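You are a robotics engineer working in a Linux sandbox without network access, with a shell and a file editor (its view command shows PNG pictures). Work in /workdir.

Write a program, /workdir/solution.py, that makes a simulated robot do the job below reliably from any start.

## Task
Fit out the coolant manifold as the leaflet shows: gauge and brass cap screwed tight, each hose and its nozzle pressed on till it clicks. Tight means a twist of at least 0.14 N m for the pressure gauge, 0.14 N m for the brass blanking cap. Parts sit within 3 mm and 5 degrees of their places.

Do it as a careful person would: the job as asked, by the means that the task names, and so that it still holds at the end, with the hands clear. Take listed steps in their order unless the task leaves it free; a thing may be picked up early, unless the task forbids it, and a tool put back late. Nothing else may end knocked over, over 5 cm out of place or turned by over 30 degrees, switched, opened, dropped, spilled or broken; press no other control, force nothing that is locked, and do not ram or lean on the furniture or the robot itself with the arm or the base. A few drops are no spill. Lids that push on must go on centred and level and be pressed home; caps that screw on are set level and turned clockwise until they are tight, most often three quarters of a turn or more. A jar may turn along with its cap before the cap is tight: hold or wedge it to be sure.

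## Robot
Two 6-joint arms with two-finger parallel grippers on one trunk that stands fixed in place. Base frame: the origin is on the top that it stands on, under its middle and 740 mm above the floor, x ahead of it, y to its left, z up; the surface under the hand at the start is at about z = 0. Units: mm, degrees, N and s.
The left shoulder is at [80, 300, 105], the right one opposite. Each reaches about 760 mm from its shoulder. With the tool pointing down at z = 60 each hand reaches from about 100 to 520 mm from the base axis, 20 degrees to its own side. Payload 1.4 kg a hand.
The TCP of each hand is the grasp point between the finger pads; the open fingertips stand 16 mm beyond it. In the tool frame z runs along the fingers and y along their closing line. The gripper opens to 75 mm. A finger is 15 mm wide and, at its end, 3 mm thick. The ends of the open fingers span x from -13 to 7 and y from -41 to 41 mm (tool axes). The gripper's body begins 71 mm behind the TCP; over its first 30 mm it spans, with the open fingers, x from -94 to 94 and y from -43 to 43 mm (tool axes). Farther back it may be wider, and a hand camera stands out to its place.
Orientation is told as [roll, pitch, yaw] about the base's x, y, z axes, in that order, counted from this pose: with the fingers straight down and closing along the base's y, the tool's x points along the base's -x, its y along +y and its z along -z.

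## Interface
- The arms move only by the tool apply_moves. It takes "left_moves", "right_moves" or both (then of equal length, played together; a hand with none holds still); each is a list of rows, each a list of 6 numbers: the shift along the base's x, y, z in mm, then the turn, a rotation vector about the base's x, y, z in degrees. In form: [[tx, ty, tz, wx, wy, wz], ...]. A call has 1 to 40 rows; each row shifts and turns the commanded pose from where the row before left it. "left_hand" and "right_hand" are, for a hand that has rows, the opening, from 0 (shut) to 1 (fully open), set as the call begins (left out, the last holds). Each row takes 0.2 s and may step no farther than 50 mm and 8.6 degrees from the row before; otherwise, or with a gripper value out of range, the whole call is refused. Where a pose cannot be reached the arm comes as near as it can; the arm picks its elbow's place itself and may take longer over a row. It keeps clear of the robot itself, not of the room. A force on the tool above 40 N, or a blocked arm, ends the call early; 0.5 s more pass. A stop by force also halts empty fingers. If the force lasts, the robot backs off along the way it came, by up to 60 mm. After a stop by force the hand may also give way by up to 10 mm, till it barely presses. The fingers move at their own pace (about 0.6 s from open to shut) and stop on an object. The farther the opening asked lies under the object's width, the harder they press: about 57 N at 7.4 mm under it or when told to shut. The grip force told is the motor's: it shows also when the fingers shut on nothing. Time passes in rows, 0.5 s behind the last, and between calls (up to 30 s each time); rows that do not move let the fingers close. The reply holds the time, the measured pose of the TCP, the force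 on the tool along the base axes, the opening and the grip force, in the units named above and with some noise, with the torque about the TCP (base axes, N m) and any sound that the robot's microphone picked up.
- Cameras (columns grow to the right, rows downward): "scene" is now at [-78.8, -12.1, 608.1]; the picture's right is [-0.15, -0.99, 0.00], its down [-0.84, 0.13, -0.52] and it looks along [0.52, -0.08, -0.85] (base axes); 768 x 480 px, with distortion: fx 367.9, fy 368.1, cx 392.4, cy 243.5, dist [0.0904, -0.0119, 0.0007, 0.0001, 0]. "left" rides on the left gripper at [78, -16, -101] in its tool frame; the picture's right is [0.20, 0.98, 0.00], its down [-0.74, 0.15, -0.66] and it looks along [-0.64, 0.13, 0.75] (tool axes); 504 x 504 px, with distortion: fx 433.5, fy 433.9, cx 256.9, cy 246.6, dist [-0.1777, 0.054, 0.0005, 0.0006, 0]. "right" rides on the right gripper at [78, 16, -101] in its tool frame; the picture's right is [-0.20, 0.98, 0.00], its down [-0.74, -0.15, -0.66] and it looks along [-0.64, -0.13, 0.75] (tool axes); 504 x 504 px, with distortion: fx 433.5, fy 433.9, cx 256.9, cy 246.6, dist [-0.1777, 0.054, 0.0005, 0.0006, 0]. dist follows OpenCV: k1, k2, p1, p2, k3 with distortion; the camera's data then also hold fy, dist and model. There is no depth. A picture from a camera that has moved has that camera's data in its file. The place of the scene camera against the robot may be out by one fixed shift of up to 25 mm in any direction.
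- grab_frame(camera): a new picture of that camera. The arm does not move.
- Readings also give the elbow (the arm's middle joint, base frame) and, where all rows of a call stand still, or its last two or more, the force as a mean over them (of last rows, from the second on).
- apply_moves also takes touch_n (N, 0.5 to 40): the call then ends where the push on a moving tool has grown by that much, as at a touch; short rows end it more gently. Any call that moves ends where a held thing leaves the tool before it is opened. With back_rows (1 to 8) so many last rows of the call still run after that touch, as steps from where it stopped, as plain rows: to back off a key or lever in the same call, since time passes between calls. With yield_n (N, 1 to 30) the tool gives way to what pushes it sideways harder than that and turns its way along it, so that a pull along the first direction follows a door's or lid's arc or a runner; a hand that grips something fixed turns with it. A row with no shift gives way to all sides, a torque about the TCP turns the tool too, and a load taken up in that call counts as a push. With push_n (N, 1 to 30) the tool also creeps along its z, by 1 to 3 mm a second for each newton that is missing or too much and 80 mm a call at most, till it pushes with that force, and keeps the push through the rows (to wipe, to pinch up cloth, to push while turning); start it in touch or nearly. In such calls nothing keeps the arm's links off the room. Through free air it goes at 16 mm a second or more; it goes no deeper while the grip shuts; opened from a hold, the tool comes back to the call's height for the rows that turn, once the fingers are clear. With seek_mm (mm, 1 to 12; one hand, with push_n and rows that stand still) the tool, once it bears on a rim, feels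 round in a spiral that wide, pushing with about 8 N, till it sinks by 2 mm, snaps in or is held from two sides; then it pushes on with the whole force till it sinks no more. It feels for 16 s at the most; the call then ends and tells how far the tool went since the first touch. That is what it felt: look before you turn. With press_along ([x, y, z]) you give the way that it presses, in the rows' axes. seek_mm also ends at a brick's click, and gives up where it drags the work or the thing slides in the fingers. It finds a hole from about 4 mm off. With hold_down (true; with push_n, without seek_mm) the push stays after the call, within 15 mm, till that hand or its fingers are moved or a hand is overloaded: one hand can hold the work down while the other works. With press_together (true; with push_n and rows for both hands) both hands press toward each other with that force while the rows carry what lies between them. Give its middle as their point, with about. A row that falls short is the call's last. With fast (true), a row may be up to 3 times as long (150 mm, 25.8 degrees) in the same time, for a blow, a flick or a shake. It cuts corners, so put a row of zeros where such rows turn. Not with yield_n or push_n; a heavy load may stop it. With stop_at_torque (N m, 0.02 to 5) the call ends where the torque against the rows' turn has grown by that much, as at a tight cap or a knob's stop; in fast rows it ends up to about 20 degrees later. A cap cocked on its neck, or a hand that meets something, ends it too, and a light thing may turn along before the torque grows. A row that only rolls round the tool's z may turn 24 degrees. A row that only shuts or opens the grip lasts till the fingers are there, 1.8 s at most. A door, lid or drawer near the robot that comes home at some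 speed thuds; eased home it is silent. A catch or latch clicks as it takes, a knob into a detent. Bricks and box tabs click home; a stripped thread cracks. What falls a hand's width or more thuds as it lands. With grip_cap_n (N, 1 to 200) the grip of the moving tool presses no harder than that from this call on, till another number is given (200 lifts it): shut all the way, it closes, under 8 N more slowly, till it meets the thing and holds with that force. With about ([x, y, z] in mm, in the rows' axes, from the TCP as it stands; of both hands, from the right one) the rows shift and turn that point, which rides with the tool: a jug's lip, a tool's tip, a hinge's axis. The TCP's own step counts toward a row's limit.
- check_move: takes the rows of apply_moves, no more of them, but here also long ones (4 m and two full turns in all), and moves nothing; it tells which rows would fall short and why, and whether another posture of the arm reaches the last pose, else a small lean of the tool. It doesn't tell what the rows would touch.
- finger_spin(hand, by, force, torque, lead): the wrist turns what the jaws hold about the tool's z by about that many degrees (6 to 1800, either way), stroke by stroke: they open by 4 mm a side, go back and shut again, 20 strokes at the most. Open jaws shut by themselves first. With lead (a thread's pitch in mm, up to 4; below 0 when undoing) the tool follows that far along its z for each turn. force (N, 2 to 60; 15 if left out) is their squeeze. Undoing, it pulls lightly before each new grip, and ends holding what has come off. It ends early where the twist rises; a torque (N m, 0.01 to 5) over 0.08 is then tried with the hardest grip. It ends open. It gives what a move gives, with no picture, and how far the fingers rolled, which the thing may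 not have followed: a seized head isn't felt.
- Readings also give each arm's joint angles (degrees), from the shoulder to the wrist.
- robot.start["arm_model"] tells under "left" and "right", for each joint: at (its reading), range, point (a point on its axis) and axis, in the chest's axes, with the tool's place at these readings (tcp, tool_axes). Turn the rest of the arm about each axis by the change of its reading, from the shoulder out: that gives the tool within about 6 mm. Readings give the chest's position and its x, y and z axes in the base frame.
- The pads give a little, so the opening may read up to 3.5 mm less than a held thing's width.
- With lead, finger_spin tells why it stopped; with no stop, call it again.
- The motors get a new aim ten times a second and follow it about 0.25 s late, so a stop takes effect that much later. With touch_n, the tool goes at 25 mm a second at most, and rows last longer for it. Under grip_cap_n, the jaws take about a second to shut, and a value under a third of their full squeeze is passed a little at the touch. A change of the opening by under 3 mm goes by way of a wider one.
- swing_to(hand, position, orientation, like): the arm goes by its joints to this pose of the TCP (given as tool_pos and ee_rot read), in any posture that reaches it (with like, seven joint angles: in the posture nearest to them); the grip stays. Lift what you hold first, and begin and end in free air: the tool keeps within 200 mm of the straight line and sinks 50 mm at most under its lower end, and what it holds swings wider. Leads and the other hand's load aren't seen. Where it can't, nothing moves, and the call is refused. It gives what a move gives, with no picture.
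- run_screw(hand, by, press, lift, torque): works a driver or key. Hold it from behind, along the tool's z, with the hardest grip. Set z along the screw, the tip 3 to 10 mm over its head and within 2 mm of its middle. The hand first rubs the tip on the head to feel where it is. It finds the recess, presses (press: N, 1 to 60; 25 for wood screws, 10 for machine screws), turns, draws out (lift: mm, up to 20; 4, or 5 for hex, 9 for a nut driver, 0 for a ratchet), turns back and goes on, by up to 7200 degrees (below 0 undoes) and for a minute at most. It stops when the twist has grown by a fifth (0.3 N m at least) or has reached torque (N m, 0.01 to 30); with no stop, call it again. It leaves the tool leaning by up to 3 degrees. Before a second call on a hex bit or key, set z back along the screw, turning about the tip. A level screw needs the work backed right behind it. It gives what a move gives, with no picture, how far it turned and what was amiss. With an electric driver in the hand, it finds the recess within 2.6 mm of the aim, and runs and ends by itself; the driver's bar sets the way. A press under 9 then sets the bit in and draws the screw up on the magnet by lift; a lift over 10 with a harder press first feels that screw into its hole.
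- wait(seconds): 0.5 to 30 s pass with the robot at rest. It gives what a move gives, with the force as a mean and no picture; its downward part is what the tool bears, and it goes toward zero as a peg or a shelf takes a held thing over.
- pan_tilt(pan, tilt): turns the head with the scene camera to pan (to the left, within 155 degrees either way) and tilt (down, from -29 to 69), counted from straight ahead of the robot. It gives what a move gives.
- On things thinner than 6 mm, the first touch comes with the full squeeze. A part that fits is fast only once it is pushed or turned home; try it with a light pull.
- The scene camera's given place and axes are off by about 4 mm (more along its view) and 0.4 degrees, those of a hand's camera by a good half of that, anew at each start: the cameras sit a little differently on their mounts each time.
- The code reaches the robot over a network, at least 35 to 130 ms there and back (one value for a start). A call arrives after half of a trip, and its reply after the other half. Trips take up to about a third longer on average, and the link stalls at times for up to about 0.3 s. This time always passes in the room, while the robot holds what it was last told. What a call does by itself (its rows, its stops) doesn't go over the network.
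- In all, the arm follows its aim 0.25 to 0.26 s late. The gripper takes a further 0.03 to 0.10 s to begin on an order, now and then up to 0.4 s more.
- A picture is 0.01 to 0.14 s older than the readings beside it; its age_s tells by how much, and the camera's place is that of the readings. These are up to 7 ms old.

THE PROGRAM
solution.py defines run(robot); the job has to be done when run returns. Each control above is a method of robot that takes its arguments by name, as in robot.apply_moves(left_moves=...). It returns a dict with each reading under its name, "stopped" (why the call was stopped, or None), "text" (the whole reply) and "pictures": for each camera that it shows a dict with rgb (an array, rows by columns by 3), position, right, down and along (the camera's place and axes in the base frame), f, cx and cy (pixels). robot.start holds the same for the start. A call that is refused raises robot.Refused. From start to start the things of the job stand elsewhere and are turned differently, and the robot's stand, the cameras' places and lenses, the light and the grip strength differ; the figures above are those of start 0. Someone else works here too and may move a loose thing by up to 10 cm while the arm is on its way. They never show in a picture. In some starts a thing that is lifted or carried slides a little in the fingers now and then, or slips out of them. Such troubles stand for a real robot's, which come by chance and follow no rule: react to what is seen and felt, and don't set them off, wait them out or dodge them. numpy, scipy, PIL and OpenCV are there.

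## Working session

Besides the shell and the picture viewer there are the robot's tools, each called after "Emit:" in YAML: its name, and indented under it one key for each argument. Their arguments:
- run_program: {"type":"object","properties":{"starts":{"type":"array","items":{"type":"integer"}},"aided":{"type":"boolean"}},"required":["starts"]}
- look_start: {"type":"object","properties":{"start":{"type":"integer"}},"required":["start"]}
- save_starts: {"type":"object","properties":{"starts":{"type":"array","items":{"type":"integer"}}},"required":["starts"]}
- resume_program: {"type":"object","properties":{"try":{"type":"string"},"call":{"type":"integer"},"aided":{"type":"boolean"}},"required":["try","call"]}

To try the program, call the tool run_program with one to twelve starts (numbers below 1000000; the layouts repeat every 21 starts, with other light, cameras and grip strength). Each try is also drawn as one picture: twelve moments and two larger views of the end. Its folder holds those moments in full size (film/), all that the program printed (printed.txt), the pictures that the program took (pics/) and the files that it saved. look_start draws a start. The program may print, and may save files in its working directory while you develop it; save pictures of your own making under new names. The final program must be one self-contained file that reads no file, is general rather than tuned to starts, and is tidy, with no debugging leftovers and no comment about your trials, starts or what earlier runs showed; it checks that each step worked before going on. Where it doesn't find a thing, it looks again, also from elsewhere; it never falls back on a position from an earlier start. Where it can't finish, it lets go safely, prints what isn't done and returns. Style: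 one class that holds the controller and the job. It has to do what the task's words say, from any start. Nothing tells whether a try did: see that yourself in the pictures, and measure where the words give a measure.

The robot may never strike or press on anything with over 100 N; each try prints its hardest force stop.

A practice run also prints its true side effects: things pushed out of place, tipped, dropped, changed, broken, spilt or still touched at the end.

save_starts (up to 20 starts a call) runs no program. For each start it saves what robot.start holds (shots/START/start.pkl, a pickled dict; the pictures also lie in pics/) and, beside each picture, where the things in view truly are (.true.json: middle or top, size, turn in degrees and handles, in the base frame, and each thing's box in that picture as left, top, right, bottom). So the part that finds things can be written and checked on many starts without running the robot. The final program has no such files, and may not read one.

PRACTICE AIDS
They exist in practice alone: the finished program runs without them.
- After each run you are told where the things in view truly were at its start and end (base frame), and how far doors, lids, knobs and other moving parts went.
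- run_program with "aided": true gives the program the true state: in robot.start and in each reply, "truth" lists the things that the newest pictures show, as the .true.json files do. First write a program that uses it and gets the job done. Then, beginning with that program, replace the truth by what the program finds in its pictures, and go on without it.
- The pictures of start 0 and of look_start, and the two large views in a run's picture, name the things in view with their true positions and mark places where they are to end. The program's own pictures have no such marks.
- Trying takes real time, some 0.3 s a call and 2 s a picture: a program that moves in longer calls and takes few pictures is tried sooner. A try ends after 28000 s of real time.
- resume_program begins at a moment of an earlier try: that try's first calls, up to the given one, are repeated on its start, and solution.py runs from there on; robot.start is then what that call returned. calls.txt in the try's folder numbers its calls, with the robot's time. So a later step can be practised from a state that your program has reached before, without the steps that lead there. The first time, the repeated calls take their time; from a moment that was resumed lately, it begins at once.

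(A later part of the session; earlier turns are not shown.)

```bash
cd /workdir && cmp solution.py tmp/sol_042.py && echo same && cmp solution.py dev/sol.py && echo same2 && wc -l solution.py && ls dev dev/src && ls | head -80
```

```text
same
same2
1971 solution.py
dev:
__pycache__
ba0.py
build.sh
cam.py
chaos.py
col.py
dbg.py
det.py
det2.py
det3.py
drv.py
ed.py
exp.py
fake.py
h1.py
h2.py
kin.py
leans.py
log.txt
man0.py
mapv.py
mont.py
ov.py
remov.py
show.py
slips.py
sol.py
src
story.sh
sum.sh
t1.py
t10.py
t11.py
t12.py
t13.py
t14.py
t15.py
t16.py
t17.py
t18.py
t19.py
t2.py
t20.py
t21.py
t22.py
t23.py
t24.py
t25.py
t26.py
t27.py
t28.py
t29.py
t3.py
t30.py
t31.py
t32.py
t33.py
t34.py
t35.py
t36.py
t37.py
t4.py
t40.py
t41.py
t42.py
t43.py
t44.py
t45.py
t46.py
t47.py
t48.py
t5.py
t50.py
t51.py
t52.py
t53.py
t54.py
t55.py
t56.py
t57.py
t58.py
t6.py
t60.py
t61.py
t62.py
t63.py
t64.py
t65.py
t7.py
t70.py
t71.py
t72.py
t8.py
t9.py
tip.py
vis.py
vw.py
wrapper.py

dev/src:
a_head.py
b_geom.py
c_things.py
d_vision.py
e_body.py
f_find.py
j_job.py
k_job.py
dev
pics
runs
shots
solution.py
start0
tmp
```

```bash
cd /workdir && grep -n "^class \|^def \|^import\|^from" solution.py && grep -n "open(\|imwrite\|pickle\|truth\|np.load\|np.save\|start [0-9]\|TODO\|debug\|trial" solution.py; sed -n 1,420p solution.py
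```

```text
7:from contextlib import contextmanager, suppress
8:from itertools import product, takewhile
9:from types import SimpleNamespace as Bag
11:import cv2
12:import numpy as np
13:from scipy import ndimage
14:from scipy.spatial.transform import Rotation
21:def length(v):
25:def unit(v):
29:def turn(vector):
34:def turn_of(matrix):
38:def angle_between(a, b):
42:def swing(a, b):
48:def frame(rotation=np.eye(3), position=np.zeros(3)):
55:def inverse(pose):
59:def carry(pose, points):
63:def shifted(pose, shift):
67:def aligned(pose, axis, position):
72:def nudged(pose, step):
77:def step_between(start, end):
82:def circle(count):
87:def ramp(value, zero, one):
106:def read_pose(reply, side):
111:def read_camera(picture):
116:def make_arm(start, side):
135:def link_ends(arm, joints):
141:def forward(arm, joints):
150:def backward(arm, pose):
167:def joint_error(arm, joints, calibration):
176:def placed_root(arm):
180:def true_tool(arm, read_joints, calibration):
185:def true_mount(arm, calibration):
189:def joints_for(arm, pose):
195:def joint_room(arm, joints):
202:def camera_slopes(arm, read_joints, calibration):
209:def calibrate(arm, rounds):
224:def hose_profile(joints):
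230:def falls(profile):
243:def make_part(name, colour, profile, seat, hold, base=None):
282:def make_view(picture, pose):
306:def to_pixels(view, points):
317:def project(view, points):
321:def at_height(view, pixels, height):
328:def floor_of(view, height):
334:def veil(view, balls):
346:def sample(image, pixels, outside=0):
354:def in_sight(view, points, farthest=FAR):
362:def line_edge(a, b, outward, count):
368:def ring_edge(centre, radius, count):
373:def prism_outline(corners, bottom, top, eye, counts):
383:def manifold_edges(eye):
397:def behind_part(part, eye, points):
408:def part_outline(part, eye):
434:def part_edges(part, eye):
441:def find_edges(view, pixels, normals, inside, outside, reach):
465:def match_edges(view, groups, in_camera, reach):
483:def fit_edges(view, edges, in_camera, pose, weight, reaches, start=None, bleed=0.):
506:def coverage(fit):
511:def loosened(weight, spread):
516:def aim_at_manifold(view, span):
535:def find_manifold(view):
561:def ball_chain(start, end, radius, count):
566:def moved(pose, balls):
571:def hand_balls(arm, opening):
582:def part_balls(part):
588:def link_balls(arm, joints):
599:def ball_gap(some, others):
605:def prism_gap(across, balls, height):
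612:def block_gap(balls, middle, half, height):
617:def own_gap(hand, links):
623:def part_gap(balls, thing):
639:def distance_map(region):
645:def bulk_maps(covered, unseen):
657:def slant_map(bulky, paper):
665:def on_map(distances, points):
677:def manifold_mask(view, blocks):
687:def evidence_for(view, family):
695:def middle_of(thing):
699:def has_fallen(thing):
703:def apart(thing, other):
708:def is_nut(thing, others):
714:def agree(new, old):
720:def rests(part):
732:def silhouette(view, part, pose, scale):
747:def patch(image, corner, shape):
751:def rim_of(mask):
755:def slide_template(view, evidence, seed, part, rest, scale):
772:def grade(view, evidence, thing, scale):
784:def fit_part(view, part, pose, spread, reaches=(8, 5, 3, 2, 2)):
793:def fit_resting(view, thing, reaches=(8, 5, 3, 2, 2)):
808:def orient_cap(view, thing):
818:def clarity(thing):
823:def merit(thing, known, close):
829:def find_parts(view, family, wanted, allowed, close, known=()):
882:class Setback(Exception):
886:def tool_rotation(heading, tilt, spin=0.):
892:def opening_for(part):
896:def seeking(attempt):
901:def seated(part):
905:def standing(part, place):
909:def resting_pose(part, rotation, spot):
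916:def lying(part, pose):
920:def best_first(options, cost):
925:def lifted(tool):
929:def raised(tool):
933:def standoff(part, grip):
938:def way_in(part, pose, grip, away):
944:class Job:
1970:def run(robot):
"""Fits out the coolant manifold: gauge, blanking cap, three hoses and their nozzles.

All places are kept in the manifold's frame (mm, degrees): origin on the bench under its middle,
x towards its back, y towards the gauge end, z up. The joint readings are too coarse for the fits,
so every hand picture that shows the manifold also refines a calibration of that arm.
"""
from contextlib import contextmanager, suppress
from itertools import product, takewhile
from types import SimpleNamespace as Bag

import cv2
import numpy as np
from scipy import ndimage
from scipy.spatial.transform import Rotation

X, Y, Z = np.eye(3)


# ---------------------------------------------------------------- geometry

def length(v):
    return np.linalg.norm(v, axis=-1)


def unit(v):
    return v / np.maximum(length(v)[..., None], 1e-9)


def turn(vector):
    """Rotation matrices of rotation vectors in degrees."""
    return Rotation.from_rotvec(np.reshape(vector, (-1, 3)), degrees=True).as_matrix().reshape(np.shape(vector) + (3,))


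def turn_of(matrix):
    return Rotation.from_matrix(matrix.reshape(-1, 3, 3)).as_rotvec(degrees=True).reshape(matrix.shape[:-1])


def angle_between(a, b):
    return np.degrees(np.arccos(np.clip((unit(a) * unit(b)).sum(-1), -1, 1)))


def swing(a, b):
    """The smallest rotation that takes the direction a to b."""
    axis = np.cross(a, b)
    return turn(unit(axis if length(axis) > 1e-9 else np.cross(a, [0.6, 0.8, 0])) * angle_between(a, b))


def frame(rotation=np.eye(3), position=np.zeros(3)):
    """4 x 4 poses of rotations and positions, which are broadcast together."""
    pose = np.zeros(np.broadcast_shapes(np.shape(rotation)[:-2], np.shape(position)[:-1]) + (4, 4))
    pose[..., :3, :3], pose[..., :3, 3], pose[..., 3, 3] = rotation, position, 1
    return pose


def inverse(pose):
    return np.linalg.inv(pose)


def carry(pose, points):
    return np.asarray(points, float) @ np.swapaxes(pose[..., :3, :3], -1, -2) + pose[..., None, :3, 3]


def shifted(pose, shift):
    return frame(pose[..., :3, :3], pose[..., :3, 3] + shift)


def aligned(pose, axis, position):
    """The pose with its z turned to this axis the shortest way, at this position."""
    return frame(swing(pose[:3, 2], axis) @ pose[:3, :3], position)


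def nudged(pose, step):
    """The pose shifted by step[:3] and turned about its own origin by step[3:]."""
    return frame(turn(step[..., 3:]) @ pose[..., :3, :3], pose[..., :3, 3] + step[..., :3])


def step_between(start, end):
    spin = turn_of(end[..., :3, :3] @ np.swapaxes(start[..., :3, :3], -1, -2))
    return np.concatenate([end[..., :3, 3] - start[..., :3, 3], spin], -1)


def circle(count):
    angle = np.arange(count) * 2 * np.pi / count
    return np.c_[np.cos(angle), np.sin(angle), np.zeros(count)]


def ramp(value, zero, one):
    return np.clip((value - zero) / (one - zero), 0, 1)


# ---------------------------------------------------------------- kinematics

JOINTS = [0, 1, 3, 4, 5, 6]
STRETCHED = np.array([0., 0, 90, 0, 90, 0])
STRETCHED_AXES = np.array([Z, Y, Y, Y, Z, X])
STRETCHED_TOOL = np.array([-Z, Y, X]).T
TOOL_DOWN = np.diag([-1., 1, -1])

# An arm's calibration: shift of its foot, joint offsets, sag of the pitch joints, camera mount.
FOOT, OFFSETS, SAG, MOUNT = slice(0, 3), slice(3, 9), slice(9, 12), slice(12, 18)
CALIBRATION_MEAN = np.zeros(18)
CALIBRATION_SPREAD = np.r_[15, 15, 1.5, 1.2, 1.5, 2, 3, 2, 3, .5, .5, .5, 2, 2, 2, .25, .25, .25]
PICTURE_SPREAD = np.r_[.4, .4, .4, .15, .15, .15]


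def read_pose(reply, side):
    rotation = Rotation.from_euler("xyz", reply[side + "_ee_rot"], degrees=True).as_matrix()
    return frame(rotation @ TOOL_DOWN, reply[side + "_tool_pos"])


def read_camera(picture):
    u, _, v = np.linalg.svd(np.array([picture["right"], picture["down"], picture["along"]], float).T)
    return frame(u @ v, picture["position"])


def make_arm(start, side):
    """Link lengths and limits from the robot's own model, with angles counted from the stretched pose."""
    model = start["arm_model"][side]
    at, limits, axes = (np.array(model[key], float)[JOINTS] for key in ("at", "range", "axis"))
    points = np.vstack([np.array(model["point"])[JOINTS], model["tcp"]]) + start["chest position"]
    for i in range(6):
        rotation = turn(unit(axes[i]) * (STRETCHED[i] - at[i]))
        points[i + 1:] = (points[i + 1:] - points[i]) @ rotation.T + points[i]
        axes[i + 1:] = axes[i + 1:] @ rotation.T
    sign = np.sign((axes * STRETCHED_AXES).sum(1))
    links = np.diff(points[:4, 0] + 1j * points[:4, 2])
    return Bag(side=side, root=frame(position=points[0]), links=np.r_[links, points[4, 0] - points[3, 0]],
               hand=(points[6] - [points[4, 0], *points[5, 1:]]) @ STRETCHED_TOOL,
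               limits=np.sort((limits.T - STRETCHED) * sign, axis=0),
               mount=inverse(read_pose(start, side)) @ read_camera(start["pictures"][side]),
               calibration=CALIBRATION_MEAN.copy(), doubt=np.diag(CALIBRATION_SPREAD ** 2), sights=[],
               stand=frame(position=points[0]), held=None)


def link_ends(arm, joints):
    """Shoulder, elbow, wrist and swivel in the arm's upright plane, as reach + i * height."""
    pitch = np.cumsum(joints[..., :4] * [0, 1, 1, 1], -1)
    return np.cumsum(arm.links * np.exp(-1j * np.radians(pitch)), -1)


def forward(arm, joints):
    """The tool's poses and the link ends, in the frame of the arm's root."""
    ends, heading = link_ends(arm, joints), np.radians(joints[..., :1])
    points = np.stack([ends.real * np.cos(heading), ends.real * np.sin(heading), ends.imag], -1)
    rotation = (turn(joints[..., :1] * Z) @ turn(joints[..., 1:4].sum(-1, keepdims=True) * Y)
                @ turn(joints[..., 4:5] * Z) @ turn(joints[..., 5:] * X) @ STRETCHED_TOOL)
    return frame(rotation, points[..., 3, :] + rotation @ arm.hand), points


def backward(arm, pose):
    """Joint angles, elbow up, for poses in the root's frame; nan where they are out of reach."""
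    swivel = pose[..., :3, 3] - pose[..., :3, :3] @ arm.hand
    heading = np.degrees(np.arctan2(swivel[..., 1], swivel[..., 0]))
    wrist = turn(-heading[..., None] * Z) @ pose[..., :3, :3] @ STRETCHED_TOOL.T
    pitch = np.arctan2(-wrist[..., 2, 0], wrist[..., 0, 0])
    pitch = np.where(pitch < -np.pi / 2, pitch + 2 * np.pi, pitch)
    shoulder, upper, fore, last = arm.links
    span = length(swivel[..., :2]) + 1j * swivel[..., 2] - shoulder - last * np.exp(-1j * pitch)
    cosine = (abs(span) ** 2 - abs(upper) ** 2 - abs(fore) ** 2) / (2 * abs(upper) * abs(fore))
    elbow = np.arccos(np.where(abs(cosine) < 1, cosine, np.nan)) + np.angle(fore / upper)
    lean = np.angle((upper + fore * np.exp(-1j * elbow)) * np.conj(span))
    return np.degrees(np.stack([np.radians(heading), lean, elbow, pitch - lean - elbow,
                                np.arcsin(np.clip(wrist[..., 1, 0], -1, 1)),
                                np.arctan2(-wrist[..., 1, 2], wrist[..., 1, 1])], -1))


def joint_error(arm, joints, calibration):
    """True less read joint angles: fixed offsets, and a sag that grows with each joint's lever."""
    reach = link_ends(arm, joints).real
    lever = (reach[..., 3:] - reach[..., :3]) / 300 - [1, 1, 0]
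    error = np.zeros_like(joints) + calibration[OFFSETS]
    error[..., 1:4] += calibration[SAG] * lever
    return error


def placed_root(arm):
    return shifted(arm.stand, arm.calibration[FOOT])


def true_tool(arm, read_joints, calibration):
    tool = forward(arm, read_joints + joint_error(arm, read_joints, calibration))[0]
    return shifted(arm.stand @ tool, calibration[FOOT])


def true_mount(arm, calibration):
    return nudged(arm.mount, calibration[MOUNT])


def joints_for(arm, pose):
    """The joint readings at which the tool truly has these poses."""
    joints = backward(arm, inverse(placed_root(arm)) @ pose)
    return joints - joint_error(arm, joints - arm.calibration[OFFSETS], arm.calibration)


def joint_room(arm, joints):
    """Degrees to the nearest limit, the stretched elbow included; negative where out of reach."""
    room = np.minimum(joints - arm.limits[0], arm.limits[1] - joints).min(-1)
    straight = np.degrees(np.angle(arm.links[2] / arm.links[1]))
    return np.nan_to_num(np.minimum(room, joints[..., 2] - straight - 20), nan=-90)


def camera_slopes(arm, read_joints, calibration):
    """The hand camera's poses, and how they change with each value of the calibration."""
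    poses = [true_tool(arm, read_joints, tried) @ true_mount(arm, tried)
             for tried in calibration + .01 * np.eye(19, 18, -1)]
    return poses[0], np.stack([step_between(poses[0], pose) / .01 for pose in poses[1:]], -1)


def calibrate(arm, rounds):
    """Robust least squares over all sights of the manifold."""
    joints, seen, trust = (np.array(column) for column in zip(*arm.sights))
    for i in range(rounds):
        poses, slopes = camera_slopes(arm, joints, arm.calibration)
        miss = step_between(poses, seen)
        badness = np.einsum("ni,nij,nj->n", miss, trust, miss)
        weighted = slopes.transpose(0, 2, 1) @ trust / (1 + badness * (i > 0) / 30)[:, None, None]
        arm.doubt = np.linalg.inv((weighted @ slopes).sum(0) + np.diag(CALIBRATION_SPREAD ** -2))
        pull = (CALIBRATION_MEAN - arm.calibration) / CALIBRATION_SPREAD ** 2
        arm.calibration = arm.calibration + arm.doubt @ (np.einsum("nij,nj->i", weighted, miss) + pull)


# ---------------------------------------------------------------- the things

def hose_profile(joints):
    ribs = [(radius, 14 * i + z) for i in range(joints) for radius, z in ((8.1, 0), (8.45, 8.5), (5, 13.6))]
    head = (8.1, 0), (8.4, 6), (8.1, 14), (4.4, 14.8), (5.5, 16.7), (5.8, 18.6), (5.5, 20.5), (4.3, 22.4)
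    return ribs + [(radius, 14 * joints + z) for radius, z in head]


def falls(profile):
    """For each whole degree of tilt: the height of a part's foot when it touches the bench, and the tilt it falls to."""
    tilts, (radii, heights) = np.arange(181), profile.T
    sine, cosine = np.sin(np.radians(tilts)), np.cos(np.radians(tilts))
    foot = (np.outer(sine, radii) - np.outer(cosine, heights)).max(1)
    shell = length(np.diff(profile, axis=0)) * (radii[1:] + radii[:-1])
    energy = foot + cosine * np.average((heights[1:] + heights[:-1]) / 2, weights=shell)
    lower = tilts - 1 + np.lib.stride_tricks.sliding_window_view(np.r_[np.inf, energy, np.inf], 3).argmin(1)
    for _ in range(8):
        lower = lower[lower]
    return foot, lower


def make_part(name, colour, profile, seat, hold, base=None):
    """A turned part: its outline as (radius, height) from the foot up, its foot's place when fitted,
    the heights between which it may be pinched, and the part that it goes on."""
    profile = np.array(profile, float)
    foot, falls_to = falls(profile)
    return Bag(name=name, colour=colour, profile=profile, radius=profile[:, 0].max(), height=profile[-1, 1],
               foot=foot, falls_to=falls_to, seat=np.array([0, *seat], float), hold=hold, base=base,
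               threaded=colour not in ("blue", "orange"))


GAUGE = make_part("pressure gauge", "white", [(9.5, 0), (9.5, 13.9), (20, 14), (20, 34)], (100, 34), (24, 26))
FALLEN_GAUGE = Bag(**vars(GAUGE))  # known by its whole outline, as its dial may not show
CAP = make_part("brass blanking cap", "warm", [(12.85, 0), (12.85, 14.9), (11.8, 16)], (-100, 34), (9, 11))
LONG_HOSE = make_part("long hose", "blue", hose_profile(6), (0, 36), (28, 55))
MEDIUM_HOSE = make_part("medium hose", "blue", hose_profile(4), (42, 36), (26, 48))
SHORT_HOSE = make_part("short hose", "blue", hose_profile(2), (-42, 36), (22, 32))
NEEDLE = make_part("needle nozzle", "orange", [(8.1, 0), (8.5, 13), (2.95, 19), (1.95, 40)],
                   (0, 134), (8, 10), LONG_HOSE)
SHOWER = make_part("shower nozzle", "orange", [(8.1, 0), (8.5, 11), (6, 16), (13, 23), (13, 31), (12.3, 32)],
                   (42, 106), (26, 28), MEDIUM_HOSE)
WIDE = make_part("wide nozzle", "orange", [(8.1, 0), (8.45, 13), (6.9, 18), (6.2, 27), (5.2, 28)],
                 (-42, 78), (8, 10), SHORT_HOSE)
PARTS = [GAUGE, CAP, LONG_HOSE, MEDIUM_HOSE, SHORT_HOSE, NEEDLE, SHOWER, WIDE]
OVERLAP = 8.5  # how far a fitted part reaches down over its spigot, nipple or hose
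PITCH = 1.5
DIAL_RADIUS = 17.85
MANIFOLD = np.array([19.83, 121.7, 30.])
SPIGOTS = np.array([[0, y, 45.] for y in (-42, 0, 42)])
NIPPLES = np.array([[0, y, 41.45] for y in (-100, 100)])

SPIGOT_BLOCKS = [(spigot[:2], (10, 10), spigot[2]) for spigot in SPIGOTS]
MANIFOLD_BLOCKS = [((0, 0), MANIFOLD[:2], 30), ((0, 0), (12, 140), 8), ((33, 0), (15, 7), 22), *SPIGOT_BLOCKS,
                   *((nipple[:2], (7, 7), nipple[2]) for nipple in NIPPLES)]

# ---------------------------------------------------------------- pictures

FAR = 5000.


def make_view(picture, pose):
    """The picture, balanced on the green of the bench, with a soft map for each colour of the job."""
    rgb = picture["rgb"].astype(np.float32)
    some = rgb[::4, ::4].reshape(-1, 3) + 4
    red, blue = np.log(some[:, 0] / some[:, 1]), np.log(some[:, 2] / some[:, 1])
    bench = (abs(red + .275) < .225) & (abs(blue + .185) < .215) & (red + blue < -.2) & (some[:, 1] > 45)
    if bench.sum() > 300:
        cast = np.exp([-.21 - np.median(red[bench]), 0, -.16 - np.median(blue[bench])])
        rgb *= (cast * 110 / np.median(some[bench, 1])).astype(np.float32)
    soft = cv2.GaussianBlur(rgb, (0, 0), .6) + 5
    red, blue, light = np.log(soft[..., 0] / soft[..., 1]), np.log(soft[..., 2] / soft[..., 1]), np.log(soft.mean(2))
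    maps = dict(bench=ramp(red, -.03, -.12) * ramp(red, -.6, -.45) * ramp(blue, .02, -.06) * ramp(blue, -.5, -.35),
                blue=ramp(blue, .12, .32) * ramp(red, -.15, -.35),
                orange=ramp(red, .28, .44) * ramp(blue, -.2, -.4), warm=ramp(red - blue, .2, .5),
                brass=ramp(blue, -.4, -.65) * ramp(red, .52, .38) * ramp(red, -.15, -.05),
                white=ramp(light, 4.5, 4.9) * ramp(abs(blue), .45, .25) * ramp(abs(red), .2, .12),
                dark=5.5 - light, light=light - 3)
    grey = ramp(red, -.17, -.09) * ramp(light, 4.75, 4.5)
    maps.update(metal=np.maximum(maps["brass"], .42 * maps["warm"]), dial=maps["white"] + .38 * ramp(light, 4.1, 4.45),
                case=np.max([maps["warm"], grey, ramp(light, 3.5, 3.25)], 0) * (1 - maps["orange"]))
    return Bag(rgb=rgb, maps=maps, pose=pose, dist=np.array(picture["dist"], float), depth=np.full_like(light, FAR),
               lens=np.array([[picture["f"], 0, picture["cx"]], [0, picture["fy"], picture["cy"]], [0, 0, 1]]))


def to_pixels(view, points):
    """Pixels of points given in the camera's frame."""
    x, y = np.moveaxis(points[..., :2] / np.maximum(points[..., 2:], 1), -1, 0)
    k1, k2, p1, p2, k3 = view.dist
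    r2 = np.minimum(x * x + y * y, 3)
    gain = 1 + r2 * (k1 + r2 * (k2 + r2 * k3))
    bent = np.stack([x * gain + 2 * p1 * x * y + p2 * (r2 + 2 * x * x),
                     y * gain + p1 * (r2 + 2 * y * y) + 2 * p2 * x * y], -1)
    return np.clip(bent * view.lens.diagonal()[:2] + view.lens[:2, 2], -5000, 5000)


def project(view, points):
    return to_pixels(view, (points - view.pose[:3, 3]) @ view.pose[:3, :3])


def at_height(view, pixels, height):
    """Where the rays through these pixels meet a level plane."""
    flat = cv2.undistortPoints(np.array(pixels, float).reshape(-1, 1, 2), view.lens, view.dist)[:, 0]
    rays = np.c_[flat, np.ones(len(flat))] @ view.pose[:3, :3].T
    return view.pose[:3, 3] + rays * (height - view.pose[2, 3]) / np.minimum(rays[:, 2:], -1e-3)


def floor_of(view, height):
    """For every fourth pixel each way, the point of a level plane that it shows."""
    pixels = np.indices(view.depth.shape)[::-1, ::4, ::4].transpose(1, 2, 0)
    return at_height(view, pixels, height).reshape(pixels.shape[:2] + (3,))


def veil(view, balls):
    """Notes for each pixel how far the camera can see before one of these balls is in the way."""
    seen = moved(inverse(view.pose), balls)
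    seen = seen[seen[:, 2] > np.maximum(seen[:, 3], length(seen[:, :2]) / 2)]
    seen = seen[np.argsort(-length(seen[:, :3]))]
    across = unit(np.cross(seen[:, :3], Y))
    rims = circle(12)[:, :2] @ np.stack([across, np.cross(unit(seen[:, :3]), across)], 1) * seen[:, None, 3:]
    view.depth[:] = FAR
    for ball, rim in zip(seen, to_pixels(view, seen[:, None, :3] + 1.04 * rims)):
        cv2.fillConvexPoly(view.depth, rim.round().astype(np.int32), float(length(ball[:3]) - ball[3] / 2))


def sample(image, pixels, outside=0):
    grid = pixels.astype(np.float32).reshape(-1, pixels.shape[-2], 2)
    if not grid.size:
        return np.zeros(pixels.shape[:-1] + image.shape[2:], np.float32)
    values = cv2.remap(image, grid, None, cv2.INTER_LINEAR, borderMode=cv2.BORDER_CONSTANT, borderValue=outside)
    return values.reshape(pixels.shape[:-1] + image.shape[2:])


def in_sight(view, points, farthest=FAR):
    distance = length(points - view.pose[:3, 3])
    return (sample(view.depth, project(view, points)) > distance) & (distance < farthest)


# ---------------------------------------------------------------- edge models
# An edge group is (map inside, map outside or None, least contrast, rows of point + tangent + outward).

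def line_edge(a, b, outward, count):
    a, b = np.array(a, float), np.array(b, float)
    points = a + (b - a) * (np.arange(count)[:, None] + .5) / count
    return np.c_[points, np.tile(unit(b - a), (count, 1)), np.tile(outward, (count, 1))]


def ring_edge(centre, radius, count):
    outward = circle(count)
    return np.c_[centre + radius * outward, np.cross(Z, outward), outward]


def prism_outline(corners, bottom, top, eye, counts):
    edges = []
    for a, b, count in zip(corners, np.roll(corners, -1, 0), counts):
        outward = unit(np.cross(b - a, Z))
        near = (eye - a) @ outward > 0
        height = Z * (bottom if near else top)
        edges.append(line_edge(a + height, b + height, outward + (-Z if near else Z), count))
    return np.vstack(edges)


def manifold_edges(eye):
    wide, long, high = MANIFOLD
    body = np.array([[-wide, -long, 0], [wide, -long, 0], [wide, long, 0], [-wide, long, 0]])
    nuts = [prism_outline(10.16 * circle(6) + spigot * Y, high, 36.85, eye, [3] * 6) for spigot in SPIGOTS]
    bores = [ring_edge(spigot, 2.78, 12) for spigot in SPIGOTS] + [ring_edge(nipple, 3.32, 12) for nipple in NIPPLES]
    groups = [("brass", "bench", .5, prism_outline(body, 1.25, high, eye, [8, 50, 8, 50])),
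              ("orange", None, .5, np.vstack(nuts)), ("dark", None, .25, np.vstack(bores))]
    if eye[0] < -60:
        label = np.array([[-wide, y, z] for y, z in ((-42.1, 8.8), (42.1, 8.8), (42.1, 21), (-42.1, 21))])
        sides = zip(label, np.roll(label, -1, 0), (-Z, Y, Z, -Y), (20, 3, 20, 3))
        groups.append(("white", "brass", .3, np.vstack([line_edge(*side) for side in sides])))
    return groups


def behind_part(part, eye, points):
    """Which points the eye cannot see for the part; all in the part's frame."""
    rays = unit(points - eye)
    nearest = ((Z * part.height / 2 - eye) * rays).sum(1)
    reach = np.hypot(part.height / 2, part.radius)
    distance = nearest[:, None] + np.linspace(-reach, reach, 60)
    probes = eye + rays[:, None] * distance[..., None]
    inside = length(probes[..., :2]) < np.interp(probes[..., 2], part.profile[:, 1], part.profile[:, 0], 0, 0)
    return inside, distance < length(points - eye)[:, None]


def part_outline(part, eye):
    """The outline of a turned part as seen from the eye, in the part's frame."""
    profile = np.vstack([[0, 0], part.profile, [0, part.height]])
    along = np.diff(profile, axis=0)
    normals = unit(along[:, ::-1] * [1, -1])
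    radial, bearing, rows = circle(40), np.arctan2(eye[1], eye[0]), []
    facing = normals[:, :1] * (radial @ eye - profile[:-1, :1]) + normals[:, 1:] * (eye[2] - profile[:-1, 1:]) > 0
    for i, (radius, height) in enumerate(part.profile):
        outward = radial[facing[i] != facing[i + 1]]
        points = radius * outward + height * Z
        tangent = np.cross(Z, outward)
        normal = unit(np.cross(tangent, points - eye))
        mean = normals[i] + normals[i + 1]
```

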